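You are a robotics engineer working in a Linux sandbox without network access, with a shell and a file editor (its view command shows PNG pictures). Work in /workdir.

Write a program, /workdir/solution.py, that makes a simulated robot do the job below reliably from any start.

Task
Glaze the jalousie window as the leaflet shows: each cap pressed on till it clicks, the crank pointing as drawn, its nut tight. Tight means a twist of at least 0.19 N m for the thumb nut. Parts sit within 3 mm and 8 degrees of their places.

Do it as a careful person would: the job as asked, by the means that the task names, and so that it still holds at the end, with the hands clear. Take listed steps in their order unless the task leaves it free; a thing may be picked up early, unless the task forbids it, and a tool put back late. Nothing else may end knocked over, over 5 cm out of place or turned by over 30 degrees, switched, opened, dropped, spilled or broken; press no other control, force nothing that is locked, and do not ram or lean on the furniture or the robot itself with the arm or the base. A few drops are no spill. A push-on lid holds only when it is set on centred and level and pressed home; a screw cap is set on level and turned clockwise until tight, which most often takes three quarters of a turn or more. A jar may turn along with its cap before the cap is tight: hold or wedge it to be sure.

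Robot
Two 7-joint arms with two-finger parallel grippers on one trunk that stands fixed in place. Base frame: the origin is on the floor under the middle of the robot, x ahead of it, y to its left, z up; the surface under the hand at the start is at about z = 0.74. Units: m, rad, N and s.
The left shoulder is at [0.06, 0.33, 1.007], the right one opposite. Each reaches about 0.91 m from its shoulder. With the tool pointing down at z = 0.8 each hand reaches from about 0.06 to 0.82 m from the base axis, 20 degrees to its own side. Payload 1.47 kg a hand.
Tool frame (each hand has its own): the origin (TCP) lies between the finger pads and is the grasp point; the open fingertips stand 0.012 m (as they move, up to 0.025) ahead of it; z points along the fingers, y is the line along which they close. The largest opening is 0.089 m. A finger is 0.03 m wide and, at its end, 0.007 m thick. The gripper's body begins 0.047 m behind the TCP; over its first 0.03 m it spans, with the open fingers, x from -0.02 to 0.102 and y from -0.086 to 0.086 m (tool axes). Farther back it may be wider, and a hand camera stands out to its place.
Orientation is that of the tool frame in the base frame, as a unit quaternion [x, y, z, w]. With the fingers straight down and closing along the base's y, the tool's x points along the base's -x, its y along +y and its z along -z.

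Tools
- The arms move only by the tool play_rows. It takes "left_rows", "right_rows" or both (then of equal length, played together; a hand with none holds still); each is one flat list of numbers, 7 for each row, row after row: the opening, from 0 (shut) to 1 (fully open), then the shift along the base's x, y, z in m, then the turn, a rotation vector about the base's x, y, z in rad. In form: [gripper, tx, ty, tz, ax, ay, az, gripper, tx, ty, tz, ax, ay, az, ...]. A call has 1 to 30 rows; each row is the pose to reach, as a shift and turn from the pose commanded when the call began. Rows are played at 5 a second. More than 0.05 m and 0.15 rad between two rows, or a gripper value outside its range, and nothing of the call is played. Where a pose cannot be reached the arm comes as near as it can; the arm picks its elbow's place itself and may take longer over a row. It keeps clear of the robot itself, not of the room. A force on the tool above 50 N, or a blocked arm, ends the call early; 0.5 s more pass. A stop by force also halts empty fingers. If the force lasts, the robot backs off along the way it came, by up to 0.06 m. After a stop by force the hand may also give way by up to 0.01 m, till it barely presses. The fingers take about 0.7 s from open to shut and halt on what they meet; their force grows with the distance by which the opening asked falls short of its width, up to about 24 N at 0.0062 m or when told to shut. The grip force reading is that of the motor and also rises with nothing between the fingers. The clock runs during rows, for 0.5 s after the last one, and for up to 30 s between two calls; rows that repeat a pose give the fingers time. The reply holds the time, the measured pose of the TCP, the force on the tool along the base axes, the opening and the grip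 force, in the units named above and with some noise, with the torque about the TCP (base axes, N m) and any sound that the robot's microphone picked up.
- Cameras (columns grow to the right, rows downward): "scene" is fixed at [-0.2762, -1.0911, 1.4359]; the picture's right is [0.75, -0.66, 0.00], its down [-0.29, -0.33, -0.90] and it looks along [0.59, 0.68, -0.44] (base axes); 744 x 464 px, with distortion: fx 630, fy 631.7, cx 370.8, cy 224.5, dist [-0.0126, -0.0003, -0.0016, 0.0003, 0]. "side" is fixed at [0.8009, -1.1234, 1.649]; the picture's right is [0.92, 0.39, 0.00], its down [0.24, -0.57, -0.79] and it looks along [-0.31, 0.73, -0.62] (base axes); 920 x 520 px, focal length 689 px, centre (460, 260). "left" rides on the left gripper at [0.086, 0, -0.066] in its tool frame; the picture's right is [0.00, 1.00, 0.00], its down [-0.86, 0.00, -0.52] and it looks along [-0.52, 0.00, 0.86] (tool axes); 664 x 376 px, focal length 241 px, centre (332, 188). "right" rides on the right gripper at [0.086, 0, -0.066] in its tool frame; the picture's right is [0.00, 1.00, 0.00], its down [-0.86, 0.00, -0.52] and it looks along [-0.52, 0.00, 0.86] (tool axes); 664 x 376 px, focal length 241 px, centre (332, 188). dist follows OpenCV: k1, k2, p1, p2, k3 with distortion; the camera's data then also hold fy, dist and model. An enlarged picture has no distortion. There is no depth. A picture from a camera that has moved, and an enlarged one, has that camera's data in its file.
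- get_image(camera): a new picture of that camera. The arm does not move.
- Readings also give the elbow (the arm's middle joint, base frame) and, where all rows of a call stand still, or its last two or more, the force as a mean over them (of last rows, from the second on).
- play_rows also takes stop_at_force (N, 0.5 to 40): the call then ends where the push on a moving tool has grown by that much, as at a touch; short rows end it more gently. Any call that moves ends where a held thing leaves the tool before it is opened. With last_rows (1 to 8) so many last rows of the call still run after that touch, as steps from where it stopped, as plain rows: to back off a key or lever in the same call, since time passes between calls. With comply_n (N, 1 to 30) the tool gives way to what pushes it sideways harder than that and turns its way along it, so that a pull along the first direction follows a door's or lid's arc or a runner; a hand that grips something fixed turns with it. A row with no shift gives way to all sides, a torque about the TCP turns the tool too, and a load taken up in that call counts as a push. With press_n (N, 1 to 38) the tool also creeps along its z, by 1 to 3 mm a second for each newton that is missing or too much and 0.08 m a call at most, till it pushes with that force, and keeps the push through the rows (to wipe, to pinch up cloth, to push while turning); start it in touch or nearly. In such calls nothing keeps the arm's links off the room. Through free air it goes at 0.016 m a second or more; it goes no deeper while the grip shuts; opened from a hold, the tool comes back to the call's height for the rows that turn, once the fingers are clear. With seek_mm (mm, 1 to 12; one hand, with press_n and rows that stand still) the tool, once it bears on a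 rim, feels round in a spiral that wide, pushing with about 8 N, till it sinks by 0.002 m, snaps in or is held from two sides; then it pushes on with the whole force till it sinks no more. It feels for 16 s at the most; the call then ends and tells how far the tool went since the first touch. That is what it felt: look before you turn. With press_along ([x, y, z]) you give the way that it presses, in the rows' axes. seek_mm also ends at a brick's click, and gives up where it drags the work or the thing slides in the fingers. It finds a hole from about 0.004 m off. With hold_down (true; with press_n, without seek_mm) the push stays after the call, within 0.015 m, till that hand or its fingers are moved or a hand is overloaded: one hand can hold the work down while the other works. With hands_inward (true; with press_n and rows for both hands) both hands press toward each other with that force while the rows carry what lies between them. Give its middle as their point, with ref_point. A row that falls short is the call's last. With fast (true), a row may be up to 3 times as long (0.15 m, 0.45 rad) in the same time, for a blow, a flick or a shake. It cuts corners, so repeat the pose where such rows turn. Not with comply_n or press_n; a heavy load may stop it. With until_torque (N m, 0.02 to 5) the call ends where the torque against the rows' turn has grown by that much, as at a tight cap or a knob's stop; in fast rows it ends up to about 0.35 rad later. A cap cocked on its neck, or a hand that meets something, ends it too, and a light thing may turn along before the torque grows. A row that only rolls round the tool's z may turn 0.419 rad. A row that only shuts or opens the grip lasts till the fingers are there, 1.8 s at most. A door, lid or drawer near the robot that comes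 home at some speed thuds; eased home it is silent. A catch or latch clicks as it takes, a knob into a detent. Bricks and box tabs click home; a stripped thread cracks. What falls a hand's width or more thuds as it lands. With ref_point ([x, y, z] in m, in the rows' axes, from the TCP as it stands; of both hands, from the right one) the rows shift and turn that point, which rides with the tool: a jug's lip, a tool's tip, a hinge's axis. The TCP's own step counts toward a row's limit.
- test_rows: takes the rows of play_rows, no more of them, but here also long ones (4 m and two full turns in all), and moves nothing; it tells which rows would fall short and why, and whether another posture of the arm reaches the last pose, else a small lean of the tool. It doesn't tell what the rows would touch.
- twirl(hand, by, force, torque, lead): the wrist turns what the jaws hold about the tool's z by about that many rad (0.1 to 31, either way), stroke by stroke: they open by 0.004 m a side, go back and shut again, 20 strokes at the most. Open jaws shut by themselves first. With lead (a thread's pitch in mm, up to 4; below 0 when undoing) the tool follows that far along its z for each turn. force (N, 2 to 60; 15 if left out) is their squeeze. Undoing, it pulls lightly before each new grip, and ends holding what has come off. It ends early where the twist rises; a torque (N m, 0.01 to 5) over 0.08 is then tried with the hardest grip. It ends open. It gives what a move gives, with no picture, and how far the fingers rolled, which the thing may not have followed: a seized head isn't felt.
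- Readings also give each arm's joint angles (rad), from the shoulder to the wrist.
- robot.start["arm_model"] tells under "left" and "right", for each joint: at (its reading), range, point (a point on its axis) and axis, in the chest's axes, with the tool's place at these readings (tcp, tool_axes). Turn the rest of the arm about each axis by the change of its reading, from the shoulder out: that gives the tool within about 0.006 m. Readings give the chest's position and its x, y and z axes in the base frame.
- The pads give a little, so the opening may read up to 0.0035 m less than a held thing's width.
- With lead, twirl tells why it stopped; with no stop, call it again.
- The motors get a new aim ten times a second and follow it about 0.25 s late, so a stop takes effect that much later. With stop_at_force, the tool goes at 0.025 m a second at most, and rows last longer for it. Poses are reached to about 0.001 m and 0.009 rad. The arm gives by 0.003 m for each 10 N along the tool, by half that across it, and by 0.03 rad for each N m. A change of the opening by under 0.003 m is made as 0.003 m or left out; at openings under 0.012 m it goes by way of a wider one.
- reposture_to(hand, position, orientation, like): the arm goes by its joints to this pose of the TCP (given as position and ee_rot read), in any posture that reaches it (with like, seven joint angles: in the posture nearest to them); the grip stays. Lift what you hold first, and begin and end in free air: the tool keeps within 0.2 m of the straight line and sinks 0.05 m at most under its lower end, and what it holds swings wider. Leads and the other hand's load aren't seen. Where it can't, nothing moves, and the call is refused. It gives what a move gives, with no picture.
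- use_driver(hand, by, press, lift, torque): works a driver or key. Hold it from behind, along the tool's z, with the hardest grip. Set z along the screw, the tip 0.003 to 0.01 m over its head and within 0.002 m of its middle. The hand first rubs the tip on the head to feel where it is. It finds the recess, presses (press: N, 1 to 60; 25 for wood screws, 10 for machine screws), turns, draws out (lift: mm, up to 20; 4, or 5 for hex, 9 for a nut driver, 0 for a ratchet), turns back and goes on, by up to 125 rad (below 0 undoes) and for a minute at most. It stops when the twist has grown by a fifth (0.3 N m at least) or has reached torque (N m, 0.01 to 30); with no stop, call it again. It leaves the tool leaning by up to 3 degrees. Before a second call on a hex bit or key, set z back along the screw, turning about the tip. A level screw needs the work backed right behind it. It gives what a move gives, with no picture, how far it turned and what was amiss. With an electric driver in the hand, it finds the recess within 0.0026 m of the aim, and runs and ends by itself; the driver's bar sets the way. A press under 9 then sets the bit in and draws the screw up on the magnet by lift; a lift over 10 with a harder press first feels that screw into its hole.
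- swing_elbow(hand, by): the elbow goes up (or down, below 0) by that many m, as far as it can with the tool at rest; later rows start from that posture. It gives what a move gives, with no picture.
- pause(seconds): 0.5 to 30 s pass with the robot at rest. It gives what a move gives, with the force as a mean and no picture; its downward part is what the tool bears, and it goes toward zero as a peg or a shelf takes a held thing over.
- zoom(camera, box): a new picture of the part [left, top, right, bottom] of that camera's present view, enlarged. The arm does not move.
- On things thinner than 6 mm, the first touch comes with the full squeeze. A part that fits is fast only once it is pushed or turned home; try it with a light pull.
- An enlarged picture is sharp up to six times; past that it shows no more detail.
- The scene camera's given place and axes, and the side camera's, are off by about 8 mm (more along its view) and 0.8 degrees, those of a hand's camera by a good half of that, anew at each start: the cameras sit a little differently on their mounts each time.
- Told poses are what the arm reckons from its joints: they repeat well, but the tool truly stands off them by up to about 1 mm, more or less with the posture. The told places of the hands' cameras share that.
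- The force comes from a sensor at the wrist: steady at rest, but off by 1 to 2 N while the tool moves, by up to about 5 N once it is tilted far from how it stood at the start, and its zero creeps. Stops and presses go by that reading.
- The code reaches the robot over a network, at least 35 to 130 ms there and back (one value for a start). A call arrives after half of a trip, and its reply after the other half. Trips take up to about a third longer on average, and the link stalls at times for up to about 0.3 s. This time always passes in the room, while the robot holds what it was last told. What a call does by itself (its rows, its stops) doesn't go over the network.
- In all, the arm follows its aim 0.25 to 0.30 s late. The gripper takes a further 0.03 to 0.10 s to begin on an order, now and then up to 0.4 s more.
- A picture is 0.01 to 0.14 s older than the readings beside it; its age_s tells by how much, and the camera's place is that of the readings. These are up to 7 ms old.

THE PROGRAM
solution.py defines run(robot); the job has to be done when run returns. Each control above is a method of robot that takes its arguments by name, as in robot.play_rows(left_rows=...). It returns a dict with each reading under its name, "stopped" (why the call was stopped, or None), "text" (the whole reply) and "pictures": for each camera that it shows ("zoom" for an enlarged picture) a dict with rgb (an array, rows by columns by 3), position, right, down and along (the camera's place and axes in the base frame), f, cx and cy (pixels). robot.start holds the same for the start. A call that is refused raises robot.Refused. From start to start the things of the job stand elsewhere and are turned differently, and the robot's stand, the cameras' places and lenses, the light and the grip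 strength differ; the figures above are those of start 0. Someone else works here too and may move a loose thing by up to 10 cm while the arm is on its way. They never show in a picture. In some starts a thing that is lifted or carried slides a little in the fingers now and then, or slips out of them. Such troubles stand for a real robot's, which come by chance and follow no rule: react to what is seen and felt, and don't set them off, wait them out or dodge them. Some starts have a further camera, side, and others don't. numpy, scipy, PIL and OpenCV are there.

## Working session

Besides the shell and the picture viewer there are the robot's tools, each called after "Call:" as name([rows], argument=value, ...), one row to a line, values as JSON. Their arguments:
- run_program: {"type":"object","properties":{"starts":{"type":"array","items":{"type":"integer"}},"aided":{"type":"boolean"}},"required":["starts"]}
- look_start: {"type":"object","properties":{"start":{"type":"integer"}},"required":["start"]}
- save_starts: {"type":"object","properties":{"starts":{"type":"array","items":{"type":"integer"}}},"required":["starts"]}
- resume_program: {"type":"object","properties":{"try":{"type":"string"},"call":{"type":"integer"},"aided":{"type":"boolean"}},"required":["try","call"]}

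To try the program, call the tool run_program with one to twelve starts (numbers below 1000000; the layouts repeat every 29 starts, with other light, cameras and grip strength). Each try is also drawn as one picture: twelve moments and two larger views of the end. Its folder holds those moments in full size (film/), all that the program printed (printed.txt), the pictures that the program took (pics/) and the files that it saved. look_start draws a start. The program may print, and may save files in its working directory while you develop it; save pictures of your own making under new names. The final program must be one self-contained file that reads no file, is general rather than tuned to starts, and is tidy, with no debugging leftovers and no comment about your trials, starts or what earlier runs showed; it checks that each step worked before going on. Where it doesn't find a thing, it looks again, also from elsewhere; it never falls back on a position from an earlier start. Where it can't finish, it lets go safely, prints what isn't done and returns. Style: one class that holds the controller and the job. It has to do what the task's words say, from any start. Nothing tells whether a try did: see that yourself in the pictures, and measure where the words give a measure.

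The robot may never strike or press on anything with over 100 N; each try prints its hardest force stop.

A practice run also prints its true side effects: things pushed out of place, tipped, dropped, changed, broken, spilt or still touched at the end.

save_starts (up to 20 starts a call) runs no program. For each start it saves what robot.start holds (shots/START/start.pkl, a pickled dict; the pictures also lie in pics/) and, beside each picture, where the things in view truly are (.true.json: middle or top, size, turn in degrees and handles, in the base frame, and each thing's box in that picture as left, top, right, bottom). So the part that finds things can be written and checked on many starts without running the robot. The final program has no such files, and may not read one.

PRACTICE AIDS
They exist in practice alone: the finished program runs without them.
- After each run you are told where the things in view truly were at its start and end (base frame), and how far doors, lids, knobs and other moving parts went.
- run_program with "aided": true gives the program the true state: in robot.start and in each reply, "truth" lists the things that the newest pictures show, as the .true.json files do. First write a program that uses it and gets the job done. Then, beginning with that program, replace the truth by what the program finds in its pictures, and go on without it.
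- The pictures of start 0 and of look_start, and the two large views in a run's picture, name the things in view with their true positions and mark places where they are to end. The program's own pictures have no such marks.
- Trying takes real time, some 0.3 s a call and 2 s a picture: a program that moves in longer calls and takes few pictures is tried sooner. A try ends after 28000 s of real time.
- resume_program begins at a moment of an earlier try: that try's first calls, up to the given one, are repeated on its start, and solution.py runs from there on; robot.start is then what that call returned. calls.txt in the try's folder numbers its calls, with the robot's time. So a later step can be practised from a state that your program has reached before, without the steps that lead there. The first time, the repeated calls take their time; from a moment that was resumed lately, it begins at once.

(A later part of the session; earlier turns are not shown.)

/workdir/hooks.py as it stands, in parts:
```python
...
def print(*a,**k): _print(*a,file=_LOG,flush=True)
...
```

View /workdir/runs/069_start27/film.png

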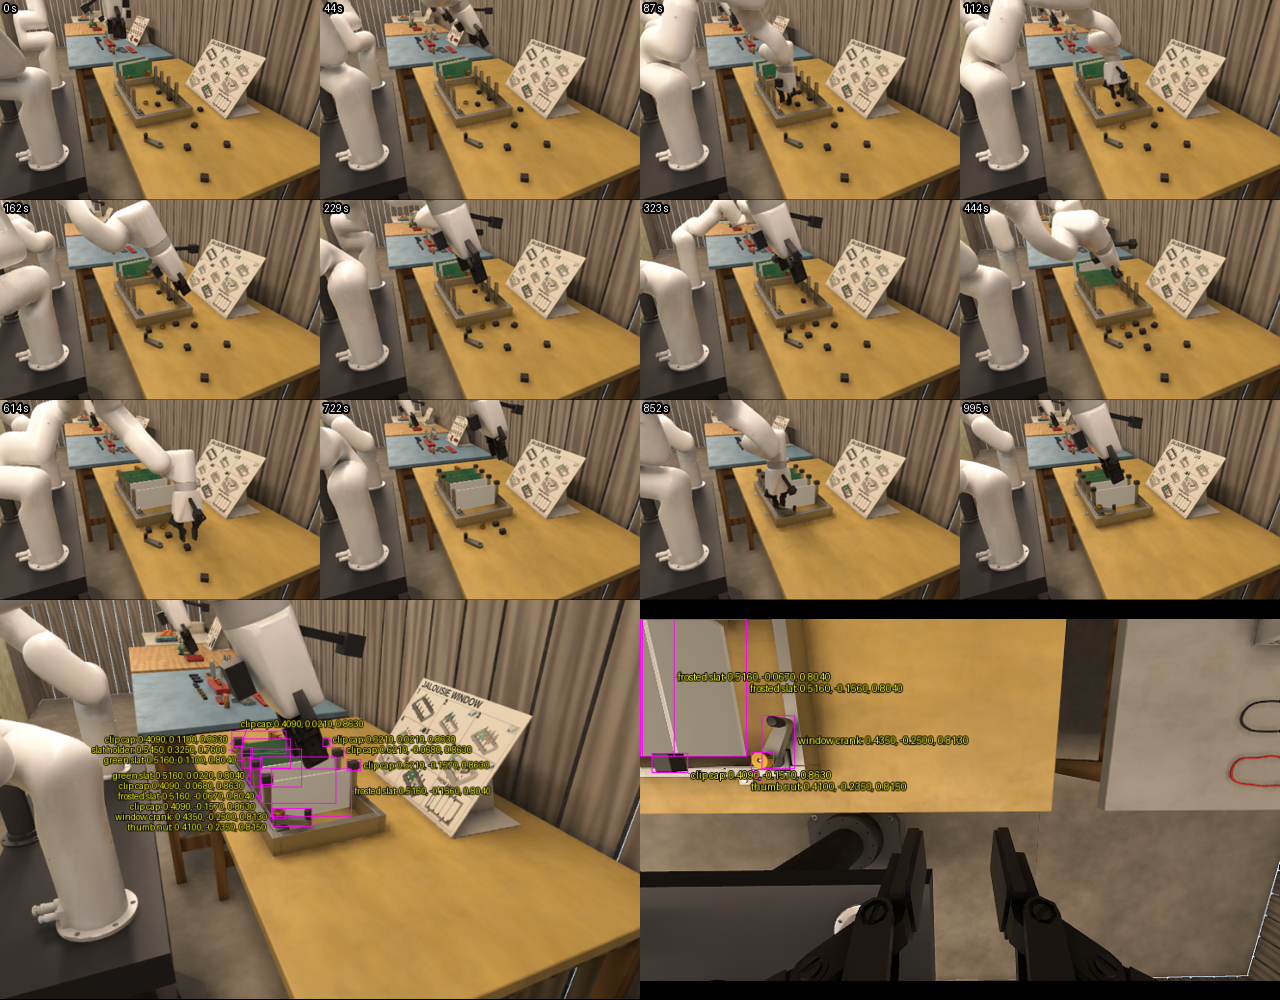

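```bash
cd /workdir && rm -f v/a.png && python3 - <<'E'
import cv2,numpy as np
tiles=[]
for s in ('1015','27','28'):
    im=cv2.imread(f'runs/069_start{s}/pics/000_scene.png')
    hsv=cv2.cvtColor(im,cv2.COLOR_BGR2HSV)
    tiles.append(im)
cv2.imwrite('v/b.png',np.vstack(tiles))
tiles=[]
for s in ('1015','27','28'):
    row=[cv2.imread(f'runs/069_start{s}/pics/{n}.png') for n in ('027_right','037_right')]
    tiles.append(np.hstack(row))
cv2.imwrite('v/a.png',np.vstack(tiles))
E
```

```text
(no output)
```

View /workdir/v/a.png

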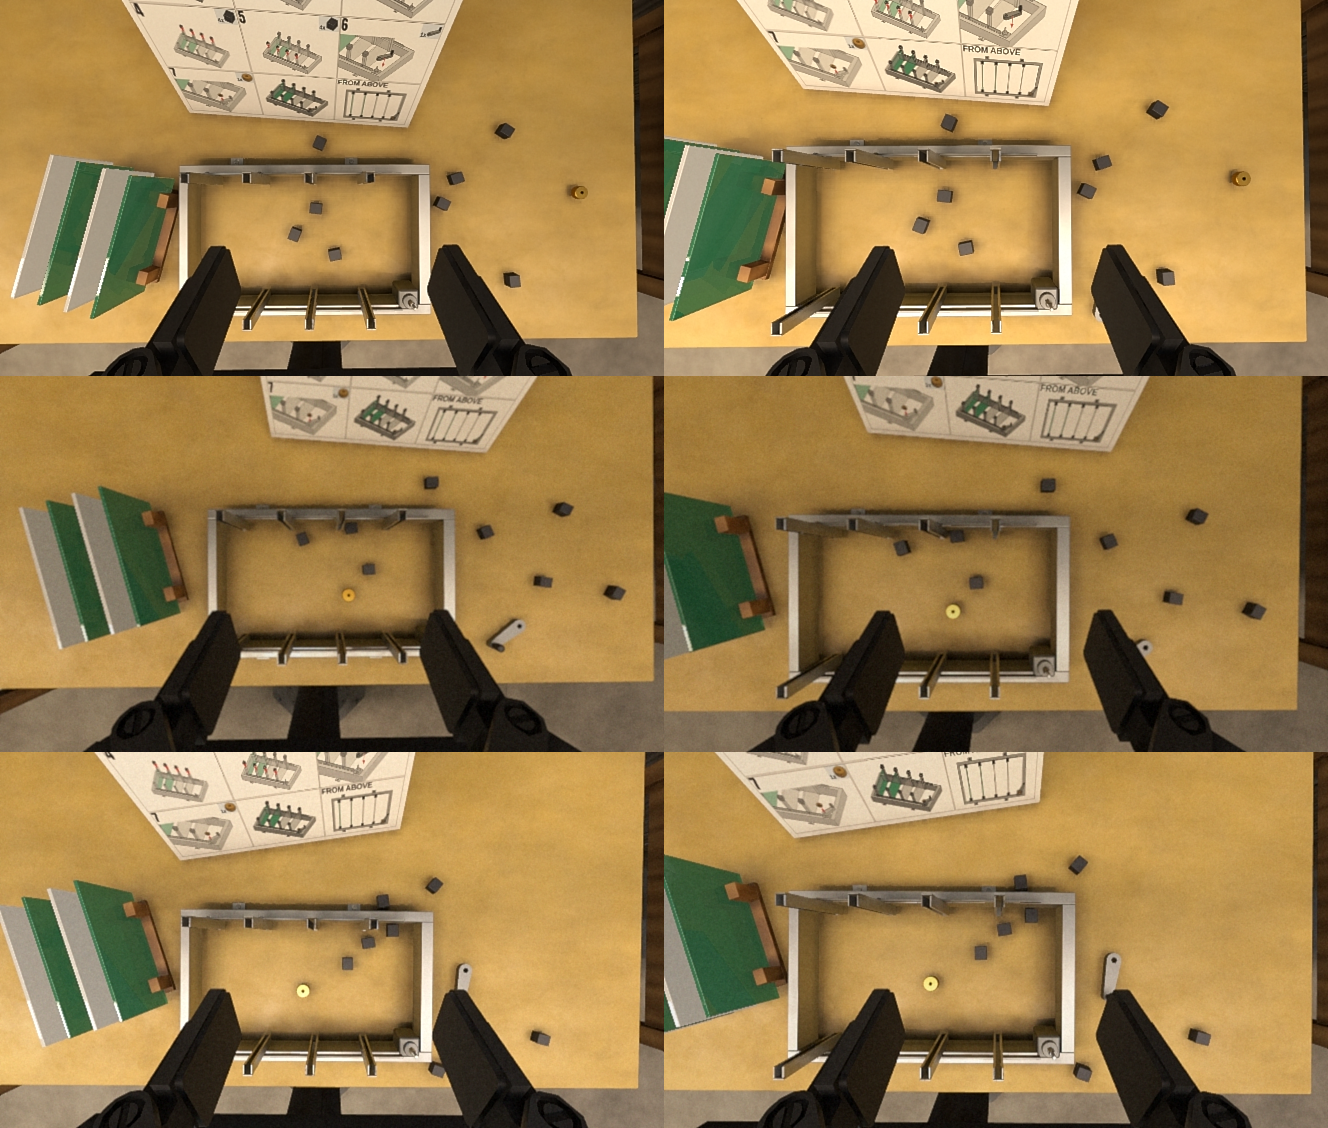

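```bash
cd /workdir && rm -f v/a.png && python3 - <<'E'
import cv2,numpy as np,glob
sift=cv2.SIFT_create(contrastThreshold=0.01)
up=lambda im:cv2.resize(im,None,fx=3,fy=3,interpolation=cv2.INTER_CUBIC)
ref=up(cv2.imread('runs/069_start1015/pics/037_right.png'))
box=(3*130,0,3*420,3*110)
mask=np.zeros(ref.shape[:2],np.uint8);mask[box[1]:box[3],box[0]-90:box[2]]=1
k0,d0=sift.detectAndCompute(ref,mask)
rows=[ref[box[1]:box[3],box[0]:box[2]]]
for s in ('27','28'):
    best=None
    for f in sorted(glob.glob(f'runs/069_start{s}/pics/*_right.png'))[:14]:
        im=up(cv2.imread(f));k,d=sift.detectAndCompute(im,None)
        m=[a for a,b in cv2.BFMatcher().knnMatch(d0,d,k=2) if a.distance<.75*b.distance]
        if len(m)<12: continue
        H,inl=cv2.findHomography(np.float32([k[a.trainIdx].pt for a in m]),np.float32([k0[a.queryIdx].pt for a in m]),cv2.RANSAC,3)
        if H is not None and (best is None or inl.sum()>best[0]): best=(inl.sum(),f,cv2.warpPerspective(im,H,ref.shape[1::-1]))
    print(s,best[:2]);rows.append(best[2][box[1]:box[3],box[0]:box[2]])
cv2.imwrite('v/a.png',cv2.resize(np.vstack(rows),None,fx=1.3,fy=1.3,interpolation=cv2.INTER_CUBIC))
E
```

```text
27 (np.uint64(82), 'runs/069_start27/pics/037_right.png')
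28 (np.uint64(259), 'runs/069_start28/pics/068_right.png')
```

View /workdir/v/a.png

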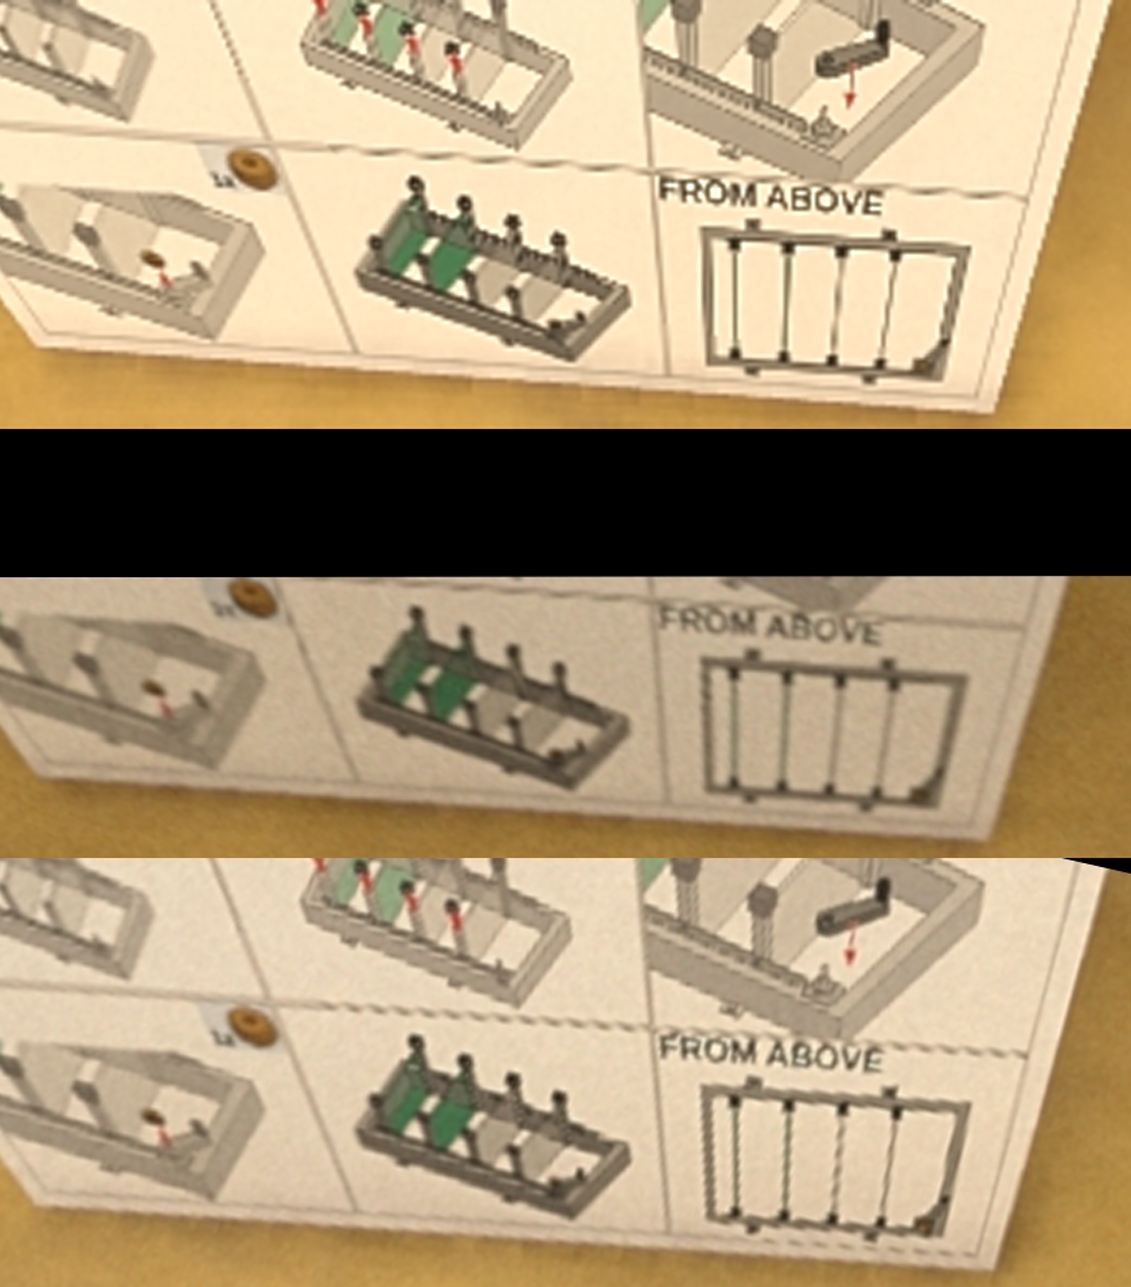

